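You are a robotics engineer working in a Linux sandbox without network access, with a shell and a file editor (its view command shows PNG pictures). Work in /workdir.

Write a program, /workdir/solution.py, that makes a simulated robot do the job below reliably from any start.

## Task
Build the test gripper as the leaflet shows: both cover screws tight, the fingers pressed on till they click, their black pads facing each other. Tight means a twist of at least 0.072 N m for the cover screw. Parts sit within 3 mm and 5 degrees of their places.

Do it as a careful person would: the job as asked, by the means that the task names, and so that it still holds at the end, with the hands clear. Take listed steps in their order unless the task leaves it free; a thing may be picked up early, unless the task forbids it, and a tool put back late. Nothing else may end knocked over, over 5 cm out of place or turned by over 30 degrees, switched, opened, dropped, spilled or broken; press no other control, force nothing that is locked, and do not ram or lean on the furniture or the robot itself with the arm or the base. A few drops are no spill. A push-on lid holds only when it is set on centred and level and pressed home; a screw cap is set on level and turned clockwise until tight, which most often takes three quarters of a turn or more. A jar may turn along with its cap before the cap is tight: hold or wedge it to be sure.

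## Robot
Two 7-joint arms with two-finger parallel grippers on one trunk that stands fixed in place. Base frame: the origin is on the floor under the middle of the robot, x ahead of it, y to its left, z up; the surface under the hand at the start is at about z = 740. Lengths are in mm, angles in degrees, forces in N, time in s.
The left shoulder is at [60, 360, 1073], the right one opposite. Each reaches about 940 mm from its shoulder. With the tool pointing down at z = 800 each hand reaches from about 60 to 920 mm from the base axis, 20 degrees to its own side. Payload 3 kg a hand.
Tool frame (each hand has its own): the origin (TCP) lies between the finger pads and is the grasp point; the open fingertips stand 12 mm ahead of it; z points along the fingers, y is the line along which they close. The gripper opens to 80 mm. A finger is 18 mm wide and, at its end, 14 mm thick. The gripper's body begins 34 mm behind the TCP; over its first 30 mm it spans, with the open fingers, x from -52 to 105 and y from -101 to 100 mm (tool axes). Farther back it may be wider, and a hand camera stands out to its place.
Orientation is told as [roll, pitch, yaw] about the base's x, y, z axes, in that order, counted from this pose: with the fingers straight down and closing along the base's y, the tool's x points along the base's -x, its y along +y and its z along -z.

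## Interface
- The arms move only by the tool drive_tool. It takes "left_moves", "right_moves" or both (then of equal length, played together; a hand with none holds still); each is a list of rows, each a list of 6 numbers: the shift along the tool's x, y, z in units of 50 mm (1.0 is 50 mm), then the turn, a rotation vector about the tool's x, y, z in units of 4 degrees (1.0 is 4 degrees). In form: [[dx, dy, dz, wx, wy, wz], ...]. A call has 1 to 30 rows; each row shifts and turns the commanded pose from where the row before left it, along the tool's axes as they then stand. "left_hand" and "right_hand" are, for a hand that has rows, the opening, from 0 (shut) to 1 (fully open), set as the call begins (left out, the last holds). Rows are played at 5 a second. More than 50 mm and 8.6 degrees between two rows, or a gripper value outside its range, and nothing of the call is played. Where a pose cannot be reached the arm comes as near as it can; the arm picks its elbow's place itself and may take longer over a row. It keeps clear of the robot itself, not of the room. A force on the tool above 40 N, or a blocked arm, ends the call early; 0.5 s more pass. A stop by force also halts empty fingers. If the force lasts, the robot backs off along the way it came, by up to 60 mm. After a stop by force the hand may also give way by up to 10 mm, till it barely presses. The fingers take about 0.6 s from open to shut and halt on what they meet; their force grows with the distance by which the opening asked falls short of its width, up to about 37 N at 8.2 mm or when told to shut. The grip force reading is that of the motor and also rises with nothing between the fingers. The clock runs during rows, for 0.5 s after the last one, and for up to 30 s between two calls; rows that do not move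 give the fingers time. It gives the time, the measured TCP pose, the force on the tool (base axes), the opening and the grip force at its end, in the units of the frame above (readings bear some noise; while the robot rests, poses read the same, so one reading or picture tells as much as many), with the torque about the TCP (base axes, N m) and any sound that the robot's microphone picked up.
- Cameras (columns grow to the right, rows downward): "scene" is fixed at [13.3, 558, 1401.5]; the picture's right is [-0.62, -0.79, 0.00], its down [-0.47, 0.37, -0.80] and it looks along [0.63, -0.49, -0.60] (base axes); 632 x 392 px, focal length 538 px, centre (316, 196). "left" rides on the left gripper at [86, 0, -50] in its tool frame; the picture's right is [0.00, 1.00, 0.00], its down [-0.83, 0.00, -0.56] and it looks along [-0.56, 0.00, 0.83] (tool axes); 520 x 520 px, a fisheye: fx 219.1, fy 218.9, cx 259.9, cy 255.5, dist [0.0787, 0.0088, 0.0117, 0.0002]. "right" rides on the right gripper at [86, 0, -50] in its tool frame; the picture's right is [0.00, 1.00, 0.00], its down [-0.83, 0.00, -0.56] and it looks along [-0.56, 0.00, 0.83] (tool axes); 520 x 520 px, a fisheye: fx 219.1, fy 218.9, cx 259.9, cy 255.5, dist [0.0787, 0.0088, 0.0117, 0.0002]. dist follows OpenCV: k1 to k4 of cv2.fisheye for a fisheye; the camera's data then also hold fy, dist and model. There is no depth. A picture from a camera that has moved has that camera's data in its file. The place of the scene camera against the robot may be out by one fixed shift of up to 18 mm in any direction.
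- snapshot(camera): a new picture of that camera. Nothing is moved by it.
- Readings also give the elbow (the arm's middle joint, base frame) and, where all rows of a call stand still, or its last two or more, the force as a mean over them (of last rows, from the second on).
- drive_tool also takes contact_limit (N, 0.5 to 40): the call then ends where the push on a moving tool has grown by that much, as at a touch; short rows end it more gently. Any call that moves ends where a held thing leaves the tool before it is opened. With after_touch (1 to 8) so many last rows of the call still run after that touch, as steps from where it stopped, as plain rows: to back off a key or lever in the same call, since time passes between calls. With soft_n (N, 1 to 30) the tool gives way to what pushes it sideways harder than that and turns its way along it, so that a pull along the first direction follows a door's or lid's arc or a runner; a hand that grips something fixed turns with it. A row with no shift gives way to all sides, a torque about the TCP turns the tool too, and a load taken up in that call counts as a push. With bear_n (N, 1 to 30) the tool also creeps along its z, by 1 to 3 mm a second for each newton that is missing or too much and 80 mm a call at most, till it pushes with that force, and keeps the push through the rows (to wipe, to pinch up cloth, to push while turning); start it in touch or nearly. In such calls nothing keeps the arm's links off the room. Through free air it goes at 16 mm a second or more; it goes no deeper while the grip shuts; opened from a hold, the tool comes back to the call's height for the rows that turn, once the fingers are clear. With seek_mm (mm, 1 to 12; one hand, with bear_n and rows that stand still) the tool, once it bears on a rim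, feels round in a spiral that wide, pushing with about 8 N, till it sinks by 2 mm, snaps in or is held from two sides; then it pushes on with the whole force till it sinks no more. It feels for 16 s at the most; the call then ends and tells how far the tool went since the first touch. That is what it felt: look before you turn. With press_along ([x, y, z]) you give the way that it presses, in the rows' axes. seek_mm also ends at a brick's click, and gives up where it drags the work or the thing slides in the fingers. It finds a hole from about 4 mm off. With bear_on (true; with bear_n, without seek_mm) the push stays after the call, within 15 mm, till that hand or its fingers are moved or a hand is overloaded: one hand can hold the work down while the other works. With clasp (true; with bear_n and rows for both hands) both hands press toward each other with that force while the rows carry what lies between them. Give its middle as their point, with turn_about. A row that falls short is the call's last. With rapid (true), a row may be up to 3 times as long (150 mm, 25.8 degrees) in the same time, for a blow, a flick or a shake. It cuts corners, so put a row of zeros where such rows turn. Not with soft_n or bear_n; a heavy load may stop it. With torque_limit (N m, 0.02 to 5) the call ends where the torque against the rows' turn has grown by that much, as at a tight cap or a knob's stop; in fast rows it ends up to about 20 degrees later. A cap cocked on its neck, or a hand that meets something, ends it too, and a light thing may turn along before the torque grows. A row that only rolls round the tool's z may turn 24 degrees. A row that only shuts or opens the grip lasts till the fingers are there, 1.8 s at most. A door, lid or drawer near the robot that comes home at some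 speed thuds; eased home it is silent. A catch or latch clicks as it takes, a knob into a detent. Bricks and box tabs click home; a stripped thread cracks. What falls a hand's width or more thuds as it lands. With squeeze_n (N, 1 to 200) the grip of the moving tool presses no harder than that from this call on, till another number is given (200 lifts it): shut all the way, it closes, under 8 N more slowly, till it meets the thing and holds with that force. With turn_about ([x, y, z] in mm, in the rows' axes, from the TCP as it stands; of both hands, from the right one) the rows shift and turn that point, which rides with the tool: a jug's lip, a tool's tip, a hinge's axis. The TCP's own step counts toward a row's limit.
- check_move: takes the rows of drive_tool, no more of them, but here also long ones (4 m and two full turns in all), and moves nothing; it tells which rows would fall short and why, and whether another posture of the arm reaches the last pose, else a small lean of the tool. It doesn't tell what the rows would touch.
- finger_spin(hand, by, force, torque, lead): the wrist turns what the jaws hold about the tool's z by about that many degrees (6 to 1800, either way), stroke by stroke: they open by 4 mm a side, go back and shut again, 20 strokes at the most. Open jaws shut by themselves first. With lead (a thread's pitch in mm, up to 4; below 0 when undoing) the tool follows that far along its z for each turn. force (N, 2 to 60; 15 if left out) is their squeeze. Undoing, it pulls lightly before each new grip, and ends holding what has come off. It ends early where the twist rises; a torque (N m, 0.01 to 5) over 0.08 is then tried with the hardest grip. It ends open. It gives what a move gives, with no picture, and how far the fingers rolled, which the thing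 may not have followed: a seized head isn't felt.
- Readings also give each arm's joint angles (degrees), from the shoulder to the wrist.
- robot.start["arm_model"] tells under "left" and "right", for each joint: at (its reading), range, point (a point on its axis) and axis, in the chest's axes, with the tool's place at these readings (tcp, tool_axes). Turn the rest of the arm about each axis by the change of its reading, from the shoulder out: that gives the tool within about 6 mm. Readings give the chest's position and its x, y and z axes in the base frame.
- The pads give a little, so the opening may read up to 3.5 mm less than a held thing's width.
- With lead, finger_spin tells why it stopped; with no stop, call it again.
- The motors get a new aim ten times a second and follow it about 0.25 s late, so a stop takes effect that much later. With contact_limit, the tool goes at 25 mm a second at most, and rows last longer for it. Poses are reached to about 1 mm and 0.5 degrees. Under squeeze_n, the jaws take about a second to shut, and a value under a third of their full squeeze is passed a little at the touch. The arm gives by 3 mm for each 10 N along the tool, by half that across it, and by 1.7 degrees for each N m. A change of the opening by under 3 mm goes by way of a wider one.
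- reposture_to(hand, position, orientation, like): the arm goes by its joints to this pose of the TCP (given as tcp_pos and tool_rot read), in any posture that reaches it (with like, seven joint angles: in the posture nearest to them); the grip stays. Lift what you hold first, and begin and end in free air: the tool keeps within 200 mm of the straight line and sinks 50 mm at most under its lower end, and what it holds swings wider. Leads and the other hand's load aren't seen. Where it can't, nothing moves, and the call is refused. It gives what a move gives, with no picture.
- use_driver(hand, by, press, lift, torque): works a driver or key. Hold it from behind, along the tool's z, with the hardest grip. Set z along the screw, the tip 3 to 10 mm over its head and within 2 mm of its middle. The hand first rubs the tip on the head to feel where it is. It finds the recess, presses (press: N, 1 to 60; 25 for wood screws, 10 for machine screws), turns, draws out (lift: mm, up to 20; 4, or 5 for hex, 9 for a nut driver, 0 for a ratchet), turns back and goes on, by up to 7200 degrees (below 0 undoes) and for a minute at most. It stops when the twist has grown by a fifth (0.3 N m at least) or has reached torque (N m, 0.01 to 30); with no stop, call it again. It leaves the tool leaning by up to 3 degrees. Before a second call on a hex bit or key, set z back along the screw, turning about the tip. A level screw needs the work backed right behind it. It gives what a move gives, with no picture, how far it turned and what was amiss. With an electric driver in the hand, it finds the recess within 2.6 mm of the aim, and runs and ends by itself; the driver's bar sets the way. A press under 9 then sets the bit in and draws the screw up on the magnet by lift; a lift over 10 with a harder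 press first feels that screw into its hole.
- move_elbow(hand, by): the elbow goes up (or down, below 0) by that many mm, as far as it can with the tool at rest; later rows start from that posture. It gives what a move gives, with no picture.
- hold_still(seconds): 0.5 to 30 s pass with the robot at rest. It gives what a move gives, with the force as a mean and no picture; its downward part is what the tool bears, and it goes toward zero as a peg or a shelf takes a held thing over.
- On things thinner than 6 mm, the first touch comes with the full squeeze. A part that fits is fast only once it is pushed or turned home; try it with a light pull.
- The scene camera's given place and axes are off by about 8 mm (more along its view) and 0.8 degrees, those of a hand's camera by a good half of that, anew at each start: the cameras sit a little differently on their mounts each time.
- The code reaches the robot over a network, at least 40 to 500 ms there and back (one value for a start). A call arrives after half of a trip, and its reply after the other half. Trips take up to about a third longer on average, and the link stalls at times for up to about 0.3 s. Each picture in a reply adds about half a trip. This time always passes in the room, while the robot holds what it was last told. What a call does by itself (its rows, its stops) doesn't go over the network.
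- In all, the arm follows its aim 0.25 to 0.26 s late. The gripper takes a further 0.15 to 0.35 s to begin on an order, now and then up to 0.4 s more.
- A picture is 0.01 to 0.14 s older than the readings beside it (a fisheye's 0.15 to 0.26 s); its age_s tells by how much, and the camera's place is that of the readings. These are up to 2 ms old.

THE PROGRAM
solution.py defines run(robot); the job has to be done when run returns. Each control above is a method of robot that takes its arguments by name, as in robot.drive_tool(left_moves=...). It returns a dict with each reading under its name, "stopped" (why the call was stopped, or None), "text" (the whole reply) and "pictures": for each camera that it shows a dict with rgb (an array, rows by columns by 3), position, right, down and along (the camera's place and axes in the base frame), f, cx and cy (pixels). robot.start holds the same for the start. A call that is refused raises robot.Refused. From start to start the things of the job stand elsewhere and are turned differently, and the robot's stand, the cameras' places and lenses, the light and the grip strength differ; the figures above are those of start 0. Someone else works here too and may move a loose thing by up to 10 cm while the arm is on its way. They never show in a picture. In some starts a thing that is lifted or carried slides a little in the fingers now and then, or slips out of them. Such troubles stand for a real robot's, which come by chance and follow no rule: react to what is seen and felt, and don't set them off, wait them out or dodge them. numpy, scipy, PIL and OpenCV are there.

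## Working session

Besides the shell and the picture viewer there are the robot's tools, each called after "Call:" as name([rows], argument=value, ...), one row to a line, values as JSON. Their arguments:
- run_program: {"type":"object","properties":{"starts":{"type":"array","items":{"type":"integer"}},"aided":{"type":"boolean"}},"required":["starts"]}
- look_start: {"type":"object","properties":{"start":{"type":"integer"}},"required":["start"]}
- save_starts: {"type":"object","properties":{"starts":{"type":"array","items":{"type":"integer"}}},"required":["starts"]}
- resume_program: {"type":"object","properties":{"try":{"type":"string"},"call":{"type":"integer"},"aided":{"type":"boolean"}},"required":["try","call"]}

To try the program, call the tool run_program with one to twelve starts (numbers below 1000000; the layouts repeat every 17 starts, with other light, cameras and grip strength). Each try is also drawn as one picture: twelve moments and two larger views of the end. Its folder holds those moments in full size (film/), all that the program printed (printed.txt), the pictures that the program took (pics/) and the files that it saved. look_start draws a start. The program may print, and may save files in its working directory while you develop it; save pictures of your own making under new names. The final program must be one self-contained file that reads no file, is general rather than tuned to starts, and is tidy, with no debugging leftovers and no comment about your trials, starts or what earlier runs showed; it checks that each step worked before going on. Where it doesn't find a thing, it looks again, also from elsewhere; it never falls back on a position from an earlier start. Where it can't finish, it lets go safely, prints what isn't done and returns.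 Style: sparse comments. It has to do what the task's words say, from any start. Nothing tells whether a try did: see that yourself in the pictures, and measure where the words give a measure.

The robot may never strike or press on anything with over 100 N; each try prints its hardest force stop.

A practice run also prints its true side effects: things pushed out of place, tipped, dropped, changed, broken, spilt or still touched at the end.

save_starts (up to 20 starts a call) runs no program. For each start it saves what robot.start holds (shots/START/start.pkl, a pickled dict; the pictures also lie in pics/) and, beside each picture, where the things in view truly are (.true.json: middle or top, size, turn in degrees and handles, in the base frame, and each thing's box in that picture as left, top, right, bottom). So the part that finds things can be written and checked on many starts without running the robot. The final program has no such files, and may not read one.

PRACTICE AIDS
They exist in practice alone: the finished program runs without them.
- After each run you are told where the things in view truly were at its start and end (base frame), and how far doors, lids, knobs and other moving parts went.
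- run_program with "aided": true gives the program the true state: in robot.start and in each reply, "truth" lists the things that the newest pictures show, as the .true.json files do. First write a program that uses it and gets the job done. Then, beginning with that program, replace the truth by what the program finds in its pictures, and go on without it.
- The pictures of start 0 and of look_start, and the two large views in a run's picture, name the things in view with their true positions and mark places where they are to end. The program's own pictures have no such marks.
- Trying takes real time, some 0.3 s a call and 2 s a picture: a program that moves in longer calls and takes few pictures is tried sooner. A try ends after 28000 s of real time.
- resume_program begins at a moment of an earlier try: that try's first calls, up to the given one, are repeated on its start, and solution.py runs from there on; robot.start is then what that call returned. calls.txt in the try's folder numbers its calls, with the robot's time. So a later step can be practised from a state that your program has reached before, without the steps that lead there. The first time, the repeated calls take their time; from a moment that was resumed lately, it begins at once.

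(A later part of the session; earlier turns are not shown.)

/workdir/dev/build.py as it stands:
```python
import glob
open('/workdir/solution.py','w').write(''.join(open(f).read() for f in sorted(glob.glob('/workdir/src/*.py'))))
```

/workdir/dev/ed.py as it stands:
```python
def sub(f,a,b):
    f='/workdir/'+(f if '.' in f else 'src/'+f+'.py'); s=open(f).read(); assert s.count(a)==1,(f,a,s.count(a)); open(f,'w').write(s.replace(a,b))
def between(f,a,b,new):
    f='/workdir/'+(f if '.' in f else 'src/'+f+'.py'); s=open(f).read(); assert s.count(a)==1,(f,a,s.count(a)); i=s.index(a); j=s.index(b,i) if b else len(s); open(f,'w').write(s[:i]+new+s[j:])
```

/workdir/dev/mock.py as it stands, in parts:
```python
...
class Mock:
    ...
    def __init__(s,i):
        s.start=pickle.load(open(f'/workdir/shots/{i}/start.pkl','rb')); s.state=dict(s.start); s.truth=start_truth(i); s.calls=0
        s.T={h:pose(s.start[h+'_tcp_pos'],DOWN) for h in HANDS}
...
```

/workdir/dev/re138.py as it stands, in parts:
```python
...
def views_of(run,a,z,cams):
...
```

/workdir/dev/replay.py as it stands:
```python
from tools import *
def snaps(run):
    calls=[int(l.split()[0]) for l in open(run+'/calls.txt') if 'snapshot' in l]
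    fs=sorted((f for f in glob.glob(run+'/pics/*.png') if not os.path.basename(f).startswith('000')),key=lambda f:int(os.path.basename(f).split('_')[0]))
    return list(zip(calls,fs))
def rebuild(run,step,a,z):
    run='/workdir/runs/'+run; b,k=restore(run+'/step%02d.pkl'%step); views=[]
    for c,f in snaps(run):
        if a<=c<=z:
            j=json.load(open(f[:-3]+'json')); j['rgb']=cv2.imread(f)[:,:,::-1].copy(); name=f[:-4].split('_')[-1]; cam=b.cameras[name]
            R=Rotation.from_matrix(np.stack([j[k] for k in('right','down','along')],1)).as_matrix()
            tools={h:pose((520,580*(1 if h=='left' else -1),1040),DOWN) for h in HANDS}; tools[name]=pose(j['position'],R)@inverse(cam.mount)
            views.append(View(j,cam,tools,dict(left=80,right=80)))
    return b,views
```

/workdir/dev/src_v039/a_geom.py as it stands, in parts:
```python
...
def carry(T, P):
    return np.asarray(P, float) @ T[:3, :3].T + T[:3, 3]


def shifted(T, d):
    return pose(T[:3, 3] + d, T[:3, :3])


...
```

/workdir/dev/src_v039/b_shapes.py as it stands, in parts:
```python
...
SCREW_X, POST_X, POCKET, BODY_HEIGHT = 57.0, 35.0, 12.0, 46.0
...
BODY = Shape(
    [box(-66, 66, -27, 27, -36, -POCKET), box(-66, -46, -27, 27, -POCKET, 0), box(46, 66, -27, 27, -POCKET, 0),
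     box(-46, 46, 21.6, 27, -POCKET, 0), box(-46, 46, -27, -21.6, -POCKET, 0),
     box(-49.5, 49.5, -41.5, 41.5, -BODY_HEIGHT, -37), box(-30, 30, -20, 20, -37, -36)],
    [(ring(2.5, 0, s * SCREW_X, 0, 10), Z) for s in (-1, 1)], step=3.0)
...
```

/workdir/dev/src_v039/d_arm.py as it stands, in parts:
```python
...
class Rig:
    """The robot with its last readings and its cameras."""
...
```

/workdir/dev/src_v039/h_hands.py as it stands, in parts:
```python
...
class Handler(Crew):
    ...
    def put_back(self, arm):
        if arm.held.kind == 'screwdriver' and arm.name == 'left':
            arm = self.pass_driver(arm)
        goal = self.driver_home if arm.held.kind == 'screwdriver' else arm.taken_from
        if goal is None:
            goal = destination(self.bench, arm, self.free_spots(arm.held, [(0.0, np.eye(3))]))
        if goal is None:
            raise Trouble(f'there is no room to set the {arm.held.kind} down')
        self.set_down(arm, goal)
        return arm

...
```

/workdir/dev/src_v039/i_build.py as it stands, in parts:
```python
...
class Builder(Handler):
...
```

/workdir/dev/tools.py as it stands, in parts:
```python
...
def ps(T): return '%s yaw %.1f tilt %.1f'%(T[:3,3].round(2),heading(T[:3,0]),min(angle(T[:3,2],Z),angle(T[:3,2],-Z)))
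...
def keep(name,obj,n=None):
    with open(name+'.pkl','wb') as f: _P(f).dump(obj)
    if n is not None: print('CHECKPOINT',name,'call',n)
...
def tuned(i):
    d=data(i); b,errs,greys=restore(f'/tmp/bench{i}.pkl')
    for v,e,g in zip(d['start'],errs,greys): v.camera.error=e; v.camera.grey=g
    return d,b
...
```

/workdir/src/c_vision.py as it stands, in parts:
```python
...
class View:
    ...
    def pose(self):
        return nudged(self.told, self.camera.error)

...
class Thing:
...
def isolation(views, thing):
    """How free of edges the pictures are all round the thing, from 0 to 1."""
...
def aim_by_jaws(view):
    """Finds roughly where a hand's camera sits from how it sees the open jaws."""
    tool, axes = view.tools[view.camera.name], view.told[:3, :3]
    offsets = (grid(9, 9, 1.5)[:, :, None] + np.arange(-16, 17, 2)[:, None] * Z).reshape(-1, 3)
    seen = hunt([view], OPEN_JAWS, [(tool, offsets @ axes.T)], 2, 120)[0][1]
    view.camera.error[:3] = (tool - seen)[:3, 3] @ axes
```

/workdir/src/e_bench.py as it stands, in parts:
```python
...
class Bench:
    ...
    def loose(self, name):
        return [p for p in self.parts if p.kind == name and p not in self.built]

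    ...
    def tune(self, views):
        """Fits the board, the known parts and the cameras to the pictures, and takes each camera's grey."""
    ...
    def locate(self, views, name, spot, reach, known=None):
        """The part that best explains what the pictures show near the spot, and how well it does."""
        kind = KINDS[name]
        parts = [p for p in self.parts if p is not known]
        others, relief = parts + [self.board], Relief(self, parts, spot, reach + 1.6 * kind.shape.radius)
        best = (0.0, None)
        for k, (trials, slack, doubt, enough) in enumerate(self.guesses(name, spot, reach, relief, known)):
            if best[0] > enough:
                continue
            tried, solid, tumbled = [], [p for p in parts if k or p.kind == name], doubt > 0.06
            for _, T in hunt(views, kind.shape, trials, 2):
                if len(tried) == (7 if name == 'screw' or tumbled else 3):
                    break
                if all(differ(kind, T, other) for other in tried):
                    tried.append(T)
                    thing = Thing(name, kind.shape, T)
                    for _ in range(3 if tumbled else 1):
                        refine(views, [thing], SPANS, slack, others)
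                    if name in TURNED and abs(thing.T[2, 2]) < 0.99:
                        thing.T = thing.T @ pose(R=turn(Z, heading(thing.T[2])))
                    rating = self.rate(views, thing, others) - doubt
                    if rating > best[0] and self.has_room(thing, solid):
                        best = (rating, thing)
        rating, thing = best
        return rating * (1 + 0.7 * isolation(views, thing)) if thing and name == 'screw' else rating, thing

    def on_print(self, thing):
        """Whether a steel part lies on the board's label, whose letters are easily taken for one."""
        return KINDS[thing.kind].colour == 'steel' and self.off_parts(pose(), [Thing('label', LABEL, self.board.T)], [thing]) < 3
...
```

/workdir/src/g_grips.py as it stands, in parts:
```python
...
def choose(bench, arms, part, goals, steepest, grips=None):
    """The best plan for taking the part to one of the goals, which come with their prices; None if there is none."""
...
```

```bash
cd /workdir/dev; export OMP_NUM_THREADS=1 OPENBLAS_NUM_THREADS=1; cat > /tmp/t2.py <<'E'
from re138 import *
from mock import Mock
d,b=tuned(13); B=Builder.__new__(Builder); Rig.__init__(B,Mock(13)); B.bench=b; arms=list(B.arms.values())
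cams={v.camera.name:v.camera for v in d['start']}
for c in cams.values(): c.error=np.zeros(6)
vs=views_of('039_start132',0,26,cams)
for v in vs: aim_by_jaws(v)
b.tune(vs);b.tune(vs)
drv=b.loose('screwdriver')[0]; home=drv.T; print('home',ps(home),'leaflet',ps(b.leaflet.T),'board',ps(b.board.T))
b.parts=[p for p in b.parts if p.kind in('finger',)]; b.lost={'screwdriver'}
vs=views_of('039_start132',450,456,cams); r,t=b.locate(vs,'screwdriver',np.array([687,0,755.]),30); print(r,ps(t.T),carry(t.T,(0,0,140)),t.T[:3,2])
body=Thing('body',BODY,pose((530,-46,b.level+BODY_HEIGHT))); b.parts+=[t,body]; b.built=[body]
T0=t.T
for dx in (0,6,12,18,25):
    t.T=shifted(T0,dx*X); t0=time.time(); plan=choose(b,arms,t,[(0.0,home)],85)
    print(dx,plan and (plan.arm.name,round(plan.price,1),plan.grip.price,plan.opening,ps(t.T@plan.grip.T),ps(home@plan.grip.T)),'%.1fs'%(time.time()-t0))
keep('/tmp/b132',(b,T0,home))
E
PYTHONPATH=.:$PYTHONPATH python /tmp/t2.py; python trail.py 039_start132 430 480 450,453,462,477 >/dev/null
```

```text
home [ 413.89 -295.79  754.34] yaw -89.6 tilt 84.7 leaflet [765.78  25.69 746.12] yaw -85.0 tilt 0.0 board [486.88 -24.76 753.88] yaw -89.2 tilt 0.0
0.29800103605710154 [ 651.73 -103.76  753.54] yaw -108.6 tilt 89.0 [696.3   28.93 756.04] [0.32 0.95 0.02]
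0 ('left', np.float64(21.9), 14.0, 39, '[694.68  29.33 763.86] yaw 71.4 tilt 12.0', '[ 413.85 -157.11  775.14] yaw 89.3 tilt 13.0') 1.0s
6 ('left', np.float64(24.5), 14.0, 39, '[700.68  29.33 763.86] yaw 71.4 tilt 12.0', '[ 413.85 -157.11  775.14] yaw 89.3 tilt 13.0') 1.4s
12 ('left', np.float64(28.2), 21.0, 49, '[699.73   9.49 764.76] yaw 71.4 tilt 12.0', '[ 413.33 -178.14  774.46] yaw 89.3 tilt 13.0') 1.9s
18 None 1.5s
25 None 1.6s
```

View /tmp/s.png

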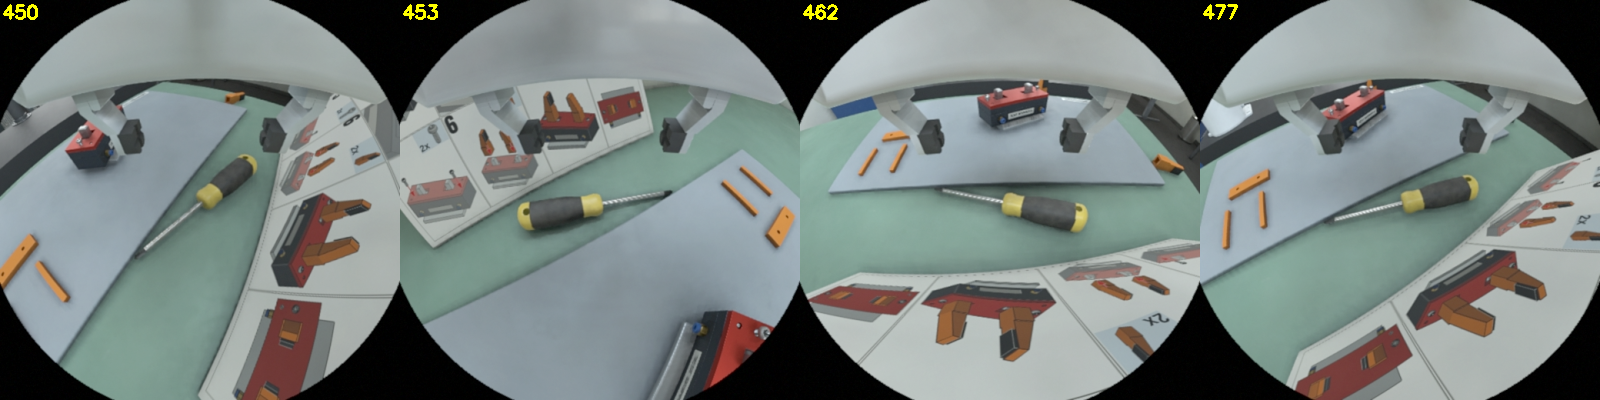

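```bash
cd /workdir/dev; export OMP_NUM_THREADS=1 OPENBLAS_NUM_THREADS=1; cat > /tmp/e.py <<'E'
from ed import *
sub('h_hands','''arm.held.kind == 'screwdriver' and arm.name == 'left':''','''arm.held.kind == 'screwdriver' and arm.name == 'left' and arm.taken_from is None:''')
sub('e_bench','''        rating, thing = best
        return rating * (1 + 0.7 * isolation(views, thing)) if thing and name == 'screw' else rating, thing
''','''        rating, thing = best
        if thing and name == 'screw':
            rating *= 1 + 0.7 * isolation(views, thing)
        return rating, thing
''')
sub('e_bench','''how well it does."""''','''how well; a screw by itself counts for more."""''')
E
PYTHONPATH=.:$PYTHONPATH python /tmp/e.py; grep -n "taken_from" ../src/*.py; (timeout 170 python t_find.py 0 2 4 6 8 10 12 14 16 > /tmp/f0.txt 2>&1 &  timeout 170 python t_find.py 1 3 5 7 9 11 13 15 > /tmp/f1.txt 2>&1; wait); cat /tmp/f0.txt /tmp/f1.txt
```

```text
../src/d_arm.py:92:        self.held, self.taken_from = None, None
../src/h_hands.py:161:        arm.taken_from = T
../src/h_hands.py:221:        giver.held, taker.taken_from = None, None
../src/h_hands.py:317:        if arm.held.kind == 'screwdriver' and arm.name == 'left' and arm.taken_from is None:
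../src/h_hands.py:319:        goal = self.driver_home if arm.held.kind == 'screwdriver' else arm.taken_from
== 0 board [-0.3 -0.3 -0.4] n 10 t 1.6 15.2
== 2 board [ 0.  -0.1 -0.6] n 10 t 1.7 15.1
     screwdriver [ 476. -326.  760.] err [-1.8  0.3 -5. ] dyaw -1 tilt 85 true 0
== 4 board [-0.5 -0.2 -0.5] n 10 t 1.6 10.3
     screwdriver [ 636. -283.  760.] err [-1.5  1.  -4.7] dyaw -1 tilt 85 true 0
== 6 board [-0.4 -0.7 -0.6] n 10 t 1.6 9.2
== 8 board [-0.3  0.1 -0.5] n 10 t 1.8 10.5
== 10 board [-0.3  0.1 -0.5] n 10 t 1.6 11.8
== 12 board [-0.1 -0.3 -0.4] n 10 t 1.5 24.3
== 14 board [ 0.3 -0.2 -0.5] n 10 t 1.7 11.8
== 16 board [-0.4 -0.3 -0.5] n 10 t 1.5 9.4
== 1 board [-0.  -0.3 -0.5] n 10 t 1.6 14.6
     screwdriver [ 477. -298.  760.] err [-2.1  0.9 -5. ] dyaw -1 tilt 85 true 0
     screw [ 724. -233.  743.] err [ 2.1 -4.3  0.4] dyaw 0 tilt 81 true 80
== 3 board [-0.2 -0.1 -0.5] n 10 t 1.6 10.5
     screwdriver [ 455. -274.  760.] err [-1.9  0.1 -4.8] dyaw -1 tilt 85 true 0
== 5 board [-0.1 -0.4 -0.3] n 10 t 1.5 16.6
== 7 board [-0.3 -0.1 -0.4] n 10 t 1.7 10.2
== 9 board [-0.1 -0.7 -0.2] n 10 t 1.8 14.0
== 11 board [-0.5 -0.1 -0.4] n 10 t 1.8 15.5
     screw [ 754. -112.  758.] err [-2.7 -0.4 -0.7] dyaw 0 tilt 180 true 0
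== 13 board [-0.  -0.7 -0.5] n 10 t 1.8 13.5
     screwdriver [ 416. -194.  760.] err [-1.7  0.7 -4.9] dyaw -1 tilt 85 true 0
== 15 board [-0.2 -0.4 -0.4] n 10 t 1.6 10.5
     screwdriver [ 612. -211.  760.] err [-1.8  0.1 -4.7] dyaw -2 tilt 85 true 0
```

```bash
cd /workdir/dev; export OMP_NUM_THREADS=1 OPENBLAS_NUM_THREADS=1; (timeout 60 python t_plan.py 13 2 > /tmp/f0.txt 2>&1 & timeout 60 python t_plan.py 1 4 > /tmp/f1.txt 2>&1; wait); cat /tmp/f0.txt /tmp/f1.txt; cd /workdir; python dev/build.py; cp solution.py dev/solution_v040.py; cp -r src dev/src_v040; python -m pyflakes solution.py 2>&1 | head; awk 'length>135' solution.py | wc -l; wc -l solution.py
```

```text
== 13     bring body [675.  -1. 769.] left price 12.6 grip 0 w54 open 70 lean 8>0 tilt 0 0.4s
body [468.24  17.88 795.46] yaw 120.0 tilt 0.0 room 30
    pinion [657. 256. 749.] left price 9.2 grip 0 w21 open 37 lean 24>10 tilt 0 2.0s
    over    finger [596. 334. 751.] left price 16.3 grip 0 w19 open 35 lean 0>90 tilt 0 0.2s
== 2 body [485.39 -58.18 795.44] yaw 180.0 tilt 0.0 room 68
    pinion [500. 166. 750.] NO PLAN 0.0s
    bring pinion [500. 166. 750.] left price 16.5 grip 0 w21 open 37 lean 40>18 tilt 148 0.3s
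    pinion [554.  48. 760.] left price 14.8 grip 2 w21 open 37 lean 8>30 tilt 180 1.8s
    rack [ 722. -158.  762.] right price 8.5 grip 4 w10 open 26 lean 17>0 tilt 0 0.3s
    over    finger [755.  69. 751.] left price 16.2 grip 0 w19 open 35 lean 0>90 tilt 0 0.2s
== 1 body [497.01  53.6  795.48] yaw 0.0 tilt 0.0 room 36
    screw [ 722. -229.  743.] NO PLAN 0.0s
    bring screw [ 722. -229.  743.] NO PLAN 0.6s
    screw [ 722. -229.  743.] NO PLAN 0.0s
    bring screw [ 722. -229.  743.] NO PLAN 0.6s
    screw [ 722. -229.  743.] NO PLAN 0.0s
    bring screw [ 722. -229.  743.] NO PLAN 0.6s
    finger [722.   2. 773.] NO PLAN 0.5s
    bring finger [722.   2. 773.] left price 18.8 grip 14 w16 open 32 lean 0>0 tilt 0 0.8s
== 4     bring body [ 756. -113.  773.] right price 21.7 grip 0 w54 open 70 lean 0>0 tilt 0 0.8s
body [610.63 109.95 795.55] yaw 120.0 tilt 0.0 room 26
    screw [830. -86. 759.] right price 7.8 grip 0 w9 open 25 lean 10>10 tilt 0 6.0s
    finger [862.  45. 783.] left price 9.8 grip 0 w19 open 35 lean 30>30 tilt 0 1.8s
python3.13: No module named pyflakes
0
2062 solution.py
```

Call:
run_program(starts=[149,155,140,143,145])

```text
start 149: the program ran to its end; ended at 2116 s after 928 calls; force stops 0; side effects: none; picture: runs/040_start149/film.png
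truly, at the start (base frame, mm): gripper body middle [675.0, -1.0, 772.0], turned 104.0 degrees; pinion middle [655.0, 256.0, 750.0], turned 90.0 degrees; red cover middle [589.0, -222.0, 761.0], turned -89.0 degrees; jaw rack middle [365.0, -13.0, 767.0], turned -87.0 degrees; jaw rack middle [523.0, 95.0, 767.0], turned -86.0 degrees; gripper finger middle [596.0, 334.0, 751.0], turned -12.0 degrees; cover screw middle [556.0, 27.0, 759.0], turned 10.0 degrees; gripper finger middle [374.0, 93.0, 783.0], turned 32.0 degrees; cover screw middle [505.0, -81.0, 759.0], turned 21.0 degrees; kit screwdriver middle [418.0, -195.0, 765.0], turned -89.0 degrees; gripper kit board middle [490.0, -23.0, 749.0], turned -89.0 degrees; leaflet middle [859.0, 37.0, 873.0], turned -85.0 degrees
truly, at the end (base frame, mm): gripper body middle [474.0, 8.0, 776.0], turned -60.0 degrees; red cover middle [474.0, 8.0, 799.0], turned -60.0 degrees; gripper finger middle [457.0, 36.0, 836.0], turned -60.0 degrees; cover screw middle [503.0, -41.0, 797.0], turned -107.0 degrees; gripper finger middle [491.0, -21.0, 836.0], turned 120.0 degrees
the pinion is not where it was; trying again
The gripper is built.

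start 155: the program ran to its end; ended at 1701 s after 769 calls; force stops 0; side effects: none; picture: runs/040_start155/film.png
truly, at the start (base frame, mm): gripper body middle [560.0, -131.0, 776.0], turned 121.0 degrees; pinion middle [500.0, 165.0, 749.0], turned 3.0 degrees; red cover middle [648.0, -353.0, 761.0], turned -89.0 degrees; jaw rack middle [606.0, 127.0, 767.0], turned -29.0 degrees; jaw rack middle [723.0, -158.0, 762.0], turned 112.0 degrees; gripper finger middle [633.0, -1.0, 783.0], turned 137.0 degrees; cover screw middle [534.0, -287.0, 759.0], turned 48.0 degrees; gripper finger middle [754.0, 70.0, 751.0], turned -92.0 degrees; kit screwdriver middle [478.0, -326.0, 765.0], turned -89.0 degrees; gripper kit board middle [550.0, -155.0, 749.0], turned -89.0 degrees
truly, at the end (base frame, mm): gripper body middle [486.0, -58.0, 776.0], turned -180.0 degrees; red cover middle [486.0, -58.0, 799.0], turned 1.0 degrees; gripper finger middle [519.0, -58.0, 836.0], turned -180.0 degrees; cover screw middle [543.0, -57.0, 797.0], turned -6.0 degrees; gripper finger middle [453.0, -58.0, 836.0], turned 0.0 degrees; kit screwdriver middle [480.0, -329.0, 765.0], turned -89.0 degrees
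The gripper is built.

start 140: the program ran to its end; ended at 1667 s after 805 calls; force stops 0; side effects: none; picture: runs/040_start140/film.png
truly, at the start (base frame, mm): gripper body middle [756.0, -113.0, 776.0], turned -90.0 degrees; pinion middle [686.0, -21.0, 755.0], turned -105.0 degrees; red cover middle [808.0, -312.0, 761.0], turned -90.0 degrees; jaw rack middle [650.0, -115.0, 767.0], turned -42.0 degrees; jaw rack middle [765.0, 2.0, 767.0], turned 105.0 degrees; gripper finger middle [863.0, 45.0, 783.0], turned 0.0 degrees; cover screw middle [794.0, -206.0, 759.0], turned 95.0 degrees; gripper finger middle [559.0, 38.0, 783.0], turned -37.0 degrees; cover screw middle [830.0, -86.0, 759.0], turned -71.0 degrees; kit screwdriver middle [637.0, -284.0, 765.0], turned -90.0 degrees; gripper kit board middle [711.0, -113.0, 749.0], turned -90.0 degrees
truly, at the end (base frame, mm): gripper body middle [610.0, 110.0, 776.0], turned -60.0 degrees; red cover middle [610.0, 110.0, 799.0], turned -60.0 degrees; jaw rack middle [617.0, 97.0, 801.0], turned 120.0 degrees; gripper finger middle [626.0, 82.0, 836.0], turned 120.0 degrees; cover screw middle [582.0, 160.0, 797.0], turned 42.0 degrees; gripper finger middle [594.0, 138.0, 836.0], turned -60.0 degrees; cover screw middle [639.0, 61.0, 797.0], turned 172.0 degrees; kit screwdriver middle [639.0, -284.0, 765.0], turned -91.0 degrees
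The gripper is built.

start 143: the program ran to its end; ended at 1579 s after 796 calls; force stops 0; side effects: none; picture: runs/040_start143/film.png
truly, at the start (base frame, mm): gripper body middle [471.0, -71.0, 776.0], turned 6.0 degrees; pinion middle [608.0, 41.0, 755.0], turned 25.0 degrees; red cover middle [590.0, -280.0, 761.0], turned -90.0 degrees; jaw rack middle [392.0, 44.0, 767.0], turned 116.0 degrees; jaw rack middle [499.0, 257.0, 757.0], turned -22.0 degrees; gripper finger middle [582.0, 210.0, 783.0], turned -12.0 degrees; cover screw middle [371.0, -139.0, 759.0], turned -132.0 degrees; gripper finger middle [672.0, 150.0, 773.0], turned 172.0 degrees; cover screw middle [606.0, -119.0, 759.0], turned 145.0 degrees; kit screwdriver middle [420.0, -250.0, 765.0], turned -90.0 degrees; gripper kit board middle [495.0, -80.0, 749.0], turned -90.0 degrees; leaflet middle [850.0, -81.0, 873.0], turned -88.0 degrees
truly, at the end (base frame, mm): gripper body middle [496.0, -62.0, 776.0], turned -2.0 degrees; red cover middle [496.0, -62.0, 799.0], turned 179.0 degrees; jaw rack middle [482.0, -61.0, 801.0], turned -2.0 degrees; gripper finger middle [464.0, -61.0, 836.0], turned -2.0 degrees; cover screw middle [439.0, -60.0, 797.0], turned -178.0 degrees; gripper finger middle [531.0, -62.0, 836.0], turned 179.0 degrees; cover screw middle [553.0, -63.0, 797.0], turned -94.0 degrees; kit screwdriver middle [420.0, -251.0, 765.0], turned -92.0 degrees
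the right arm did not get there: stopped in row 6 (right hand): the held thing left the tool; the commanded pose is now the measured one; trying again
The gripper is built.

start 145: the program ran to its end; ended at 1552 s after 692 calls; force stops 0; side effects: none; picture: runs/040_start145/film.png
truly, at the start (base frame, mm): gripper body middle [631.0, -73.0, 776.0], turned 66.0 degrees; pinion middle [387.0, 117.0, 755.0], turned 132.0 degrees; red cover middle [583.0, -248.0, 761.0], turned -89.0 degrees; jaw rack middle [396.0, -7.0, 767.0], turned -135.0 degrees; jaw rack middle [584.0, 78.0, 767.0], turned 138.0 degrees; gripper finger middle [511.0, 300.0, 773.0], turned 132.0 degrees; cover screw middle [665.0, -248.0, 749.0], turned 80.0 degrees; gripper finger middle [577.0, 310.0, 751.0], turned 60.0 degrees; cover screw middle [364.0, -82.0, 759.0], turned 148.0 degrees; kit screwdriver middle [413.0, -220.0, 765.0], turned -89.0 degrees; gripper kit board middle [486.0, -49.0, 749.0], turned -89.0 degrees; leaflet middle [852.0, 44.0, 873.0], turned -90.0 degrees
truly, at the end (base frame, mm): gripper body middle [526.0, -63.0, 776.0], turned 31.0 degrees; red cover middle [526.0, -63.0, 799.0], turned -149.0 degrees; gripper finger middle [554.0, -47.0, 836.0], turned -149.0 degrees; cover screw middle [477.0, -93.0, 797.0], turned 28.0 degrees; gripper finger middle [497.0, -81.0, 836.0], turned 31.0 degrees
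The gripper is built.
```

```bash
cd /workdir/dev; export OMP_NUM_THREADS=1 OPENBLAS_NUM_THREADS=1; cat verify.py; python verify.py 149:474,8,-60 155:486,-58,1 140:610,110,-60 143:496,-62,179 145:526,-63,-149
```

```text
"""verify.py RUN:x,y,yaw ...  Measures the finished work in a try's last close pictures."""
from tools import *
def views_of(run,W,n=9):
    out=[]; cams={}
    for f in sorted(glob.glob(run+'/pics/*_*t.png'),key=lambda f:int(os.path.basename(f).split('_')[0]))[::-1]:
        j=json.load(open(f[:-3]+'json')); name=f[:-4].split('_')[-1]; d=W[:3,3]-j['position']
        if not 150<np.linalg.norm(d)<260 or angle(d,np.array(j['along']))>12: continue
        j['rgb']=cv2.imread(f)[:,:,::-1].copy()
        R=Rotation.from_matrix(np.stack([j[k] for k in('right','down','along')],1)).as_matrix()
        v=View(j,cams.setdefault(name,Camera('x'+name,np.eye(4))),{h:pose((0,0,-5000)) for h in HANDS},dict(left=80,right=80)); v.told=pose(j['position'],R); out.append(v)
        if len(out)==n: break
    return out
HEAD=Shape([lathe([(4.5,14),(4.5,16.5),(3.5,18)],n=16)],[(ring(2.1,18,n=12),Z)],step=1.)
ims=[]
for arg in sys.argv[1:]:
    run,p=arg.split(':'); x,y,yaw=map(float,p.split(',')); run=glob.glob('/workdir/runs/*_start'+run)[-1]; W=pose((x,y,796),turn(Z,yaw)); vs=views_of(run,W,3)
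    cam=vs[0].camera; fingers=[Thing('finger',FINGER,W@T) for T in PLACES['finger']]; cover=Thing('cover',COVER,W); body=Thing('body',BODY,W)
    offs=(grid(9,9,1.5)[:,:,None]+np.arange(-12,13,3)[:,None]*Z).reshape(-1,3); sc=[]
    for o in [0]:
        best=np.zeros(3)
        ts=[hunt([v],COVER,[(W,offs@v.told[:3,:3].T)],2,200)[0][1] for v in vs]
        cam.error[:3]=np.median([(W-T)[:3,3]@v.told[:3,:3] for T,v in zip(ts,vs)],0)
    things=[cover,body]+fingers
    for _ in range(2): refine(vs,things,SPANS,[(.5,.5,.1,.05,.05,.5)]*2+[(3,1,1,1,1,1)]*2,things,[cam])
    text=[]; F=cover.T
    for T in PLACES['screw']:
        zs=np.arange(-7,1.1,.25); m=[match(vs,Thing('screw',HEAD,F@T@pose((0,0,z))),fingers) for z in zs]
        text.append('head gap %.1f (m %.2f; undriven %.2f)'%(5+zs[np.argmax(m)],max(m),m[28]))
    for f,T in zip(fingers,PLACES['finger']): text.append('finger %s %.1f deg'%((inverse(F@T)@f.T)[:3,3].round(1),apart(F@T,f.T)[1]))
    print(run[14:],'|',' | '.join(text))
    for v in vs:
        c=v.project(carry(W,(0,0,20))); s=1.5; m=cv2.warpAffine(v.rgb,np.array([[s,0,160-s*c[0]],[0,s,120-s*c[1]]]),(320,240),flags=cv2.INTER_CUBIC)
        m=np.ascontiguousarray((255*(m/255.)**0.75).astype(np.uint8)[::-1,::-1]); cv2.putText(m,run.split('start')[1],(4,16),0,.55,(255,255,0),1,cv2.LINE_AA); ims.append(m)
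tile([m for k,m in enumerate(ims) if k%3!=2],'/tmp/s.png',4)
040_start149 | head gap 1.2 (m 0.66; undriven 0.43) | head gap 1.2 (m 0.62; undriven 0.34) | finger [0.5 0.3 0.1] 0.7 deg | finger [-1.1 -0.7 -0.3] 1.0 deg
040_start155 | head gap 1.0 (m 0.67; undriven 0.35) | head gap 2.0 (m 0.62; undriven 0.35) | finger [-0.7 -0.   0.4] 0.9 deg | finger [0.8 0.2 0.1] 0.3 deg
040_start140 | head gap 1.8 (m 0.57; undriven 0.26) | head gap 2.2 (m 0.63; undriven 0.41) | finger [ 0.5 -0.8  0.9] 1.2 deg | finger [0.4 0.2 0.7] 0.6 deg
040_start143 | head gap 1.0 (m 0.59; undriven 0.25) | head gap 1.5 (m 0.67; undriven 0.42) | finger [-1.2 -0.4  0.1] 0.2 deg | finger [0.5 0.7 0.3] 0.7 deg
040_start145 | head gap 2.0 (m 0.61; undriven 0.37) | head gap 1.2 (m 0.61; undriven 0.39) | finger [0.3 0.4 0.3] 1.0 deg | finger [-1.  -0.8  0.3] 1.3 deg
```

View /tmp/s.png

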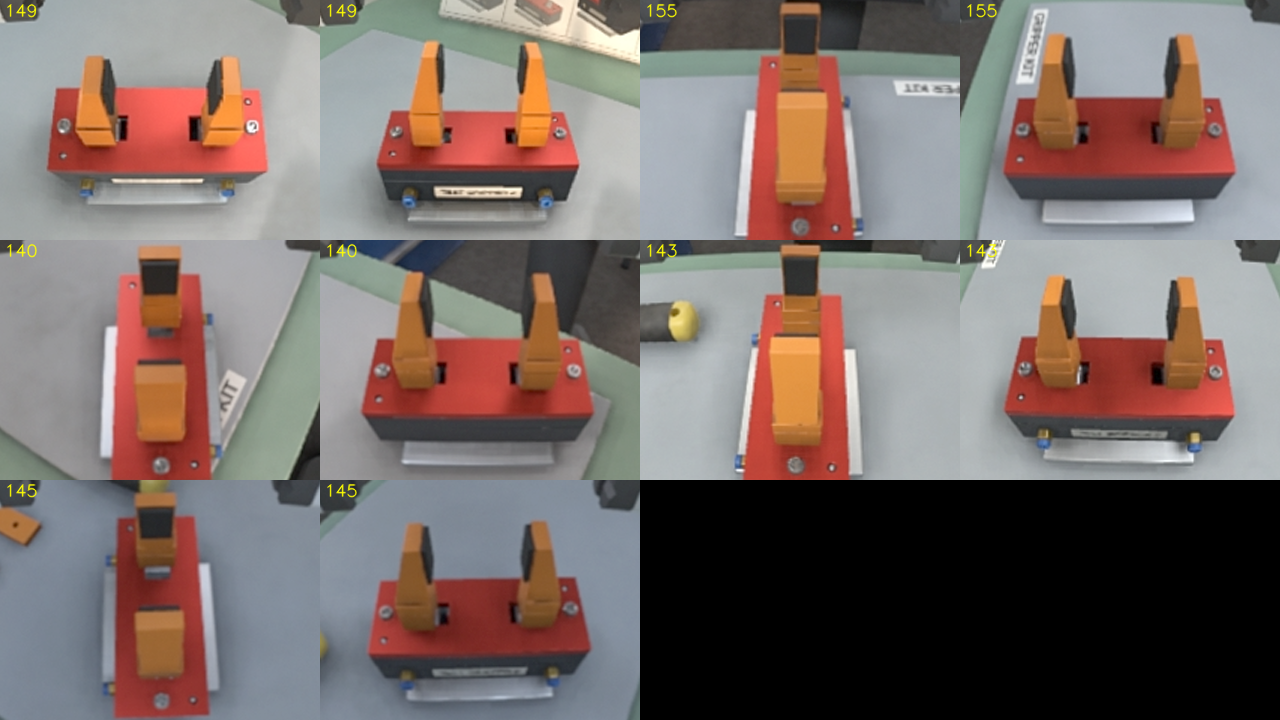

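View /workdir/runs/040_start149/film.png

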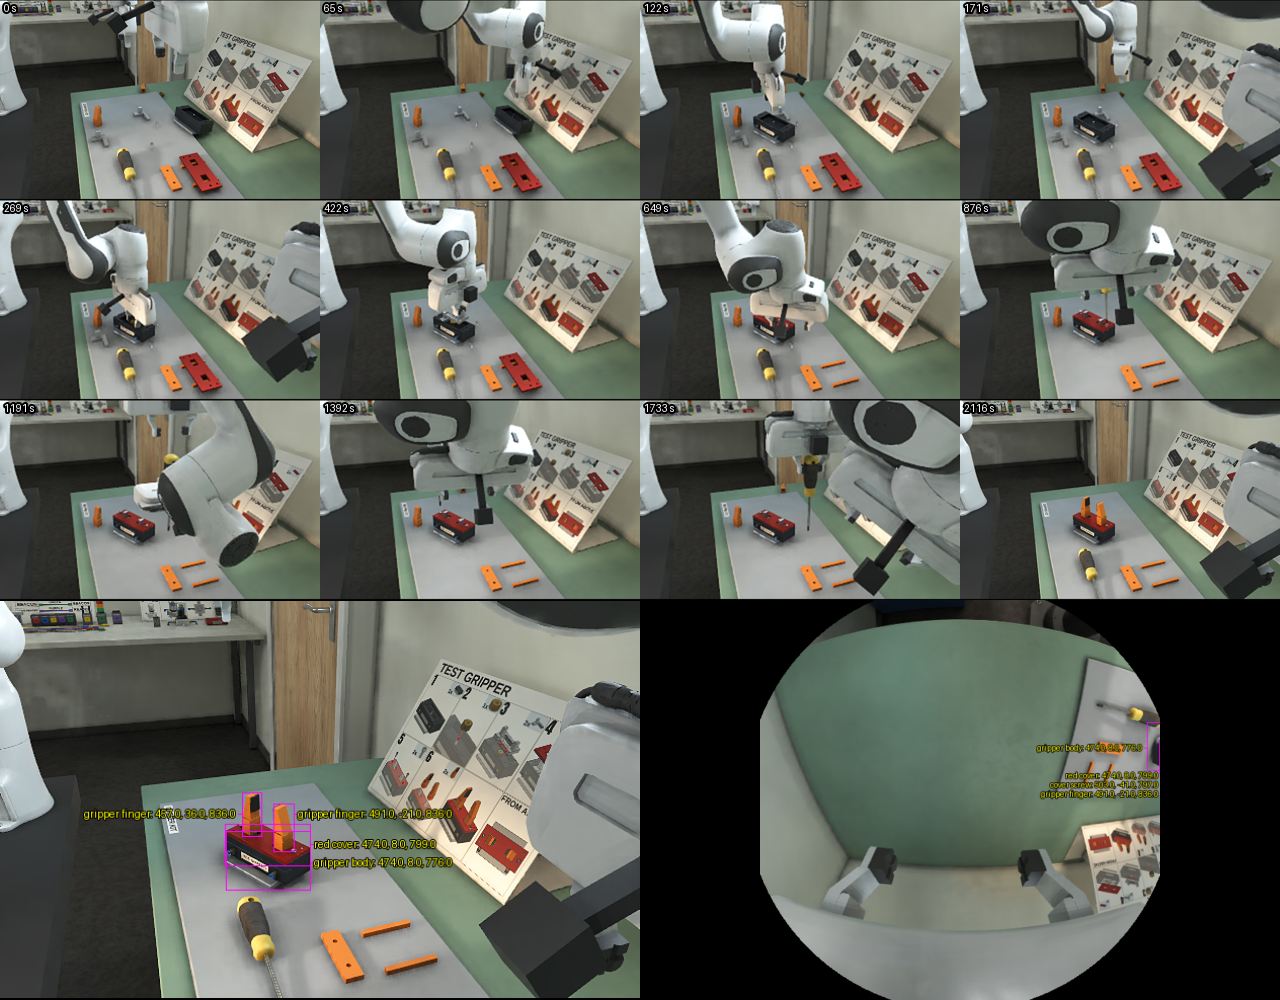

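```bash
cd /workdir/dev; export OMP_NUM_THREADS=1 OPENBLAS_NUM_THREADS=1; python verify.py 131:539,1,180 133:559,-50,-123 134:685,30,-30 135:580,-21,-1 137:481,44,-152; cmp ../solution.py solution_v040.py && echo same
```

```text
039_start131 | head gap 1.2 (m 0.60; undriven 0.30) | head gap 0.5 (m 0.50; undriven 0.26) | finger [0.2 0.3 0.4] 0.5 deg | finger [0.4 0.2 0.3] 1.4 deg
039_start133 | head gap 1.8 (m 0.61; undriven 0.39) | head gap 2.5 (m 0.63; undriven 0.26) | finger [ 0.6 -0.5 -0. ] 0.5 deg | finger [-0.2 -0.4  0.2] 0.4 deg
039_start134 | head gap 1.8 (m 0.68; undriven 0.48) | head gap 0.8 (m 0.64; undriven 0.22) | finger [-0.3  0.2  0.5] 0.9 deg | finger [ 0.7 -0.4  0.1] 1.4 deg
039_start135 | head gap 1.0 (m 0.65; undriven 0.26) | head gap 2.5 (m 0.60; undriven 0.43) | finger [-1.  -0.  -0.3] 0.6 deg | finger [0.1 0.  0.1] 0.8 deg
039_start137 | head gap -0.8 (m 0.58; undriven 0.31) | head gap 1.0 (m 0.66; undriven 0.44) | finger [ 0.4  0.2 -0.3] 0.6 deg | finger [-0.1  0.1  0.1] 1.4 deg
same
```

Call:
run_program(starts=[147,153,139,141,142,144])

```text
start 147: the program ran to its end; ended at 1841 s after 924 calls; force stops 0; side effects: none; picture: runs/041_start147/film.png
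truly, at the start (base frame, mm): gripper body middle [507.0, 86.0, 776.0], turned -103.0 degrees; pinion middle [578.0, -97.0, 755.0], turned -65.0 degrees; red cover middle [701.0, -266.0, 761.0], turned -91.0 degrees; jaw rack middle [715.0, 262.0, 764.0], turned 65.0 degrees; jaw rack middle [769.0, -41.0, 767.0], turned -40.0 degrees; gripper finger middle [766.0, 30.0, 783.0], turned 179.0 degrees; gripper finger middle [606.0, 234.0, 783.0], turned 73.0 degrees; cover screw middle [590.0, 11.0, 759.0], turned -36.0 degrees; kit screwdriver middle [532.0, -234.0, 765.0], turned -91.0 degrees; gripper kit board middle [609.0, -65.0, 749.0], turned -91.0 degrees
truly, at the end (base frame, mm): gripper body middle [510.0, 60.0, 776.0], turned -121.0 degrees; red cover middle [510.0, 60.0, 799.0], turned -121.0 degrees; jaw rack middle [503.0, 47.0, 801.0], turned 59.0 degrees; gripper finger middle [528.0, 90.0, 836.0], turned -120.0 degrees; cover screw middle [539.0, 109.0, 797.0], turned 132.0 degrees; gripper finger middle [493.0, 32.0, 836.0], turned 59.0 degrees; cover screw middle [481.0, 11.0, 797.0], turned -23.0 degrees
the right arm did not get there: stopped in row 3 (right hand): the held thing left the tool; the commanded pose is now the measured one; trying again
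The gripper is built.

start 153: the program ran to its end; ended at 1485 s after 682 calls; force stops 0; side effects: none; picture: runs/041_start153/film.png
truly, at the start (base frame, mm): gripper body middle [655.0, -81.0, 776.0], turned -180.0 degrees; pinion middle [698.0, 45.0, 755.0], turned -175.0 degrees; red cover middle [640.0, -230.0, 761.0], turned -90.0 degrees; jaw rack middle [477.0, 299.0, 763.0], turned -156.0 degrees; jaw rack middle [641.0, 134.0, 767.0], turned -160.0 degrees; gripper finger middle [634.0, 67.0, 783.0], turned -148.0 degrees; cover screw middle [430.0, -98.0, 759.0], turned 1.0 degrees; gripper finger middle [645.0, 314.0, 773.0], turned -7.0 degrees; cover screw middle [536.0, 55.0, 759.0], turned -106.0 degrees; kit screwdriver middle [470.0, -200.0, 765.0], turned -90.0 degrees; gripper kit board middle [545.0, -30.0, 749.0], turned -90.0 degrees; leaflet middle [884.0, -83.0, 873.0], turned -83.0 degrees
truly, at the end (base frame, mm): gripper body middle [529.0, -31.0, 776.0], turned -179.0 degrees; red cover middle [530.0, -31.0, 799.0], turned -179.0 degrees; jaw rack middle [513.0, -31.0, 801.0], turned 0.0 degrees; gripper finger middle [562.0, -31.0, 836.0], turned -180.0 degrees; cover screw middle [472.0, -31.0, 797.0], turned -51.0 degrees; gripper finger middle [495.0, -31.0, 836.0], turned 0.0 degrees; cover screw middle [586.0, -30.0, 797.0], turned 167.0 degrees
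The gripper is built.

start 139: the program ran to its end; ended at 1771 s after 969 calls; force stops 0; side effects: none; picture: runs/041_start139/film.png
truly, at the start (base frame, mm): gripper body middle [581.0, -82.0, 776.0], turned -179.0 degrees; pinion middle [417.0, -7.0, 755.0], turned 103.0 degrees; red cover middle [627.0, -304.0, 761.0], turned -90.0 degrees; jaw rack middle [674.0, 123.0, 767.0], turned 103.0 degrees; jaw rack middle [743.0, -36.0, 757.0], turned 72.0 degrees; gripper finger middle [380.0, 80.0, 783.0], turned 12.0 degrees; cover screw middle [384.0, -16.0, 759.0], turned 46.0 degrees; gripper finger middle [438.0, 194.0, 783.0], turned -129.0 degrees; cover screw middle [413.0, -87.0, 759.0], turned -17.0 degrees; kit screwdriver middle [457.0, -275.0, 765.0], turned -90.0 degrees; gripper kit board middle [531.0, -104.0, 749.0], turned -90.0 degrees; leaflet middle [918.0, -6.0, 873.0], turned -91.0 degrees
truly, at the end (base frame, mm): gripper body middle [552.0, -5.0, 776.0], turned 177.0 degrees; red cover middle [552.0, -5.0, 799.0], turned -2.0 degrees; jaw rack middle [569.0, -6.0, 801.0], turned 177.0 degrees; gripper finger middle [520.0, -4.0, 836.0], turned -2.0 degrees; cover screw middle [496.0, -3.0, 797.0], turned 17.0 degrees; gripper finger middle [587.0, -6.0, 836.0], turned 177.0 degrees; cover screw middle [609.0, -8.0, 797.0], turned -63.0 degrees; kit screwdriver middle [460.0, -275.0, 765.0], turned -91.0 degrees
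the right arm did not get there: stopped in row 9 (right hand): the held thing left the tool; the commanded pose is now the measured one; trying again
the right arm did not get there: stopped in row 5 (right hand): the held thing left the tool; the commanded pose is now the measured one; trying again
the work is not where it was; trying again
the right arm did not get there: stopped in row 7 (right hand): the held thing left the tool; the commanded pose is now the measured one
The gripper is built.

start 141: the program ran to its end; ended at 1476 s after 762 calls; force stops 0; side effects: none; picture: runs/041_start141/film.png
truly, at the start (base frame, mm): gripper body middle [644.0, -150.0, 776.0], turned -22.0 degrees; pinion middle [527.0, 116.0, 755.0], turned -10.0 degrees; red cover middle [675.0, -304.0, 761.0], turned -91.0 degrees; jaw rack middle [530.0, -25.0, 767.0], turned 30.0 degrees; jaw rack middle [684.0, 182.0, 767.0], turned -33.0 degrees; gripper finger middle [457.0, 18.0, 783.0], turned -127.0 degrees; gripper finger middle [578.0, 256.0, 773.0], turned 137.0 degrees; cover screw middle [740.0, -95.0, 759.0], turned 150.0 degrees; kit screwdriver middle [505.0, -272.0, 765.0], turned -91.0 degrees; gripper kit board middle [582.0, -103.0, 749.0], turned -91.0 degrees; leaflet middle [947.0, -116.0, 873.0], turned -99.0 degrees
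truly, at the end (base frame, mm): gripper body middle [623.0, 23.0, 776.0], turned -60.0 degrees; red cover middle [623.0, 22.0, 799.0], turned -60.0 degrees; jaw rack middle [616.0, 36.0, 801.0], turned -60.0 degrees; gripper finger middle [607.0, 51.0, 836.0], turned -60.0 degrees; cover screw middle [595.0, 72.0, 797.0], turned -28.0 degrees; gripper finger middle [640.0, -6.0, 836.0], turned 120.0 degrees; cover screw middle [651.0, -27.0, 797.0], turned 107.0 degrees; kit screwdriver middle [505.0, -271.0, 765.0], turned -91.0 degrees
the pinion is not where it was; trying again
drive_tool was refused: row 1 steps farther than a row can; nothing moved; trying again
The gripper is built.

start 142: the program ran to its end; ended at 1576 s after 826 calls; force stops 0; side effects: none; picture: runs/041_start142/film.png
truly, at the start (base frame, mm): gripper body middle [692.0, -37.0, 776.0], turned -88.0 degrees; pinion middle [495.0, 58.0, 755.0], turned -28.0 degrees; red cover middle [750.0, -234.0, 761.0], turned -88.0 degrees; jaw rack middle [579.0, 96.0, 767.0], turned -112.0 degrees; jaw rack middle [842.0, -94.0, 759.0], turned 59.0 degrees; gripper finger middle [578.0, -55.0, 783.0], turned 129.0 degrees; cover screw middle [783.0, -58.0, 759.0], turned -137.0 degrees; gripper finger middle [793.0, 201.0, 783.0], turned 64.0 degrees; cover screw middle [720.0, -142.0, 759.0], turned -65.0 degrees; gripper kit board middle [647.0, -38.0, 749.0], turned -88.0 degrees; kit screwdriver middle [579.0, -211.0, 765.0], turned -88.0 degrees
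truly, at the end (base frame, mm): gripper body middle [666.0, 3.0, 776.0], turned -30.0 degrees; red cover middle [666.0, 3.0, 799.0], turned -30.0 degrees; jaw rack middle [680.0, -5.0, 801.0], turned 149.0 degrees; gripper finger middle [696.0, -14.0, 836.0], turned 149.0 degrees; cover screw middle [617.0, 32.0, 797.0], turned 167.0 degrees; gripper finger middle [639.0, 19.0, 836.0], turned -31.0 degrees; cover screw middle [715.0, -25.0, 797.0], turned -108.0 degrees
the left arm did not get there: stopped in row 10 (left hand): the held thing left the tool; the commanded pose is now the measured one; trying again
The gripper is built.

start 144: the program ran to its end; ended at 1687 s after 700 calls; force stops 0; side effects: none; picture: runs/041_start144/film.png
truly, at the start (base frame, mm): gripper body middle [534.0, -10.0, 776.0], turned -90.0 degrees; pinion middle [443.0, -85.0, 755.0], turned -120.0 degrees; red cover middle [640.0, -280.0, 761.0], turned -90.0 degrees; jaw rack middle [696.0, 186.0, 767.0], turned -45.0 degrees; jaw rack middle [543.0, 117.0, 767.0], turned 160.0 degrees; gripper finger middle [369.0, 121.0, 773.0], turned 28.0 degrees; cover screw middle [731.0, -175.0, 749.0], turned -35.0 degrees; gripper finger middle [395.0, 64.0, 783.0], turned 37.0 degrees; cover screw middle [668.0, -84.0, 759.0], turned 89.0 degrees; kit screwdriver middle [470.0, -250.0, 765.0], turned -90.0 degrees; gripper kit board middle [545.0, -80.0, 749.0], turned -90.0 degrees; leaflet middle [887.0, 10.0, 873.0], turned -82.0 degrees
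truly, at the end (base frame, mm): gripper body middle [535.0, -1.0, 776.0], turned -178.0 degrees; red cover middle [535.0, -2.0, 799.0], turned -178.0 degrees; jaw rack middle [520.0, -2.0, 801.0], turned 2.0 degrees; jaw rack middle [549.0, 0.0, 801.0], turned -178.0 degrees; gripper finger middle [567.0, 0.0, 836.0], turned -178.0 degrees; cover screw middle [478.0, -4.0, 797.0], turned -82.0 degrees; gripper finger middle [502.0, -3.0, 836.0], turned 2.0 degrees; cover screw middle [592.0, 1.0, 797.0], turned 40.0 degrees; kit screwdriver middle [471.0, -252.0, 765.0], turned -91.0 degrees
the rack is not where it was; trying again
The gripper is built.
```

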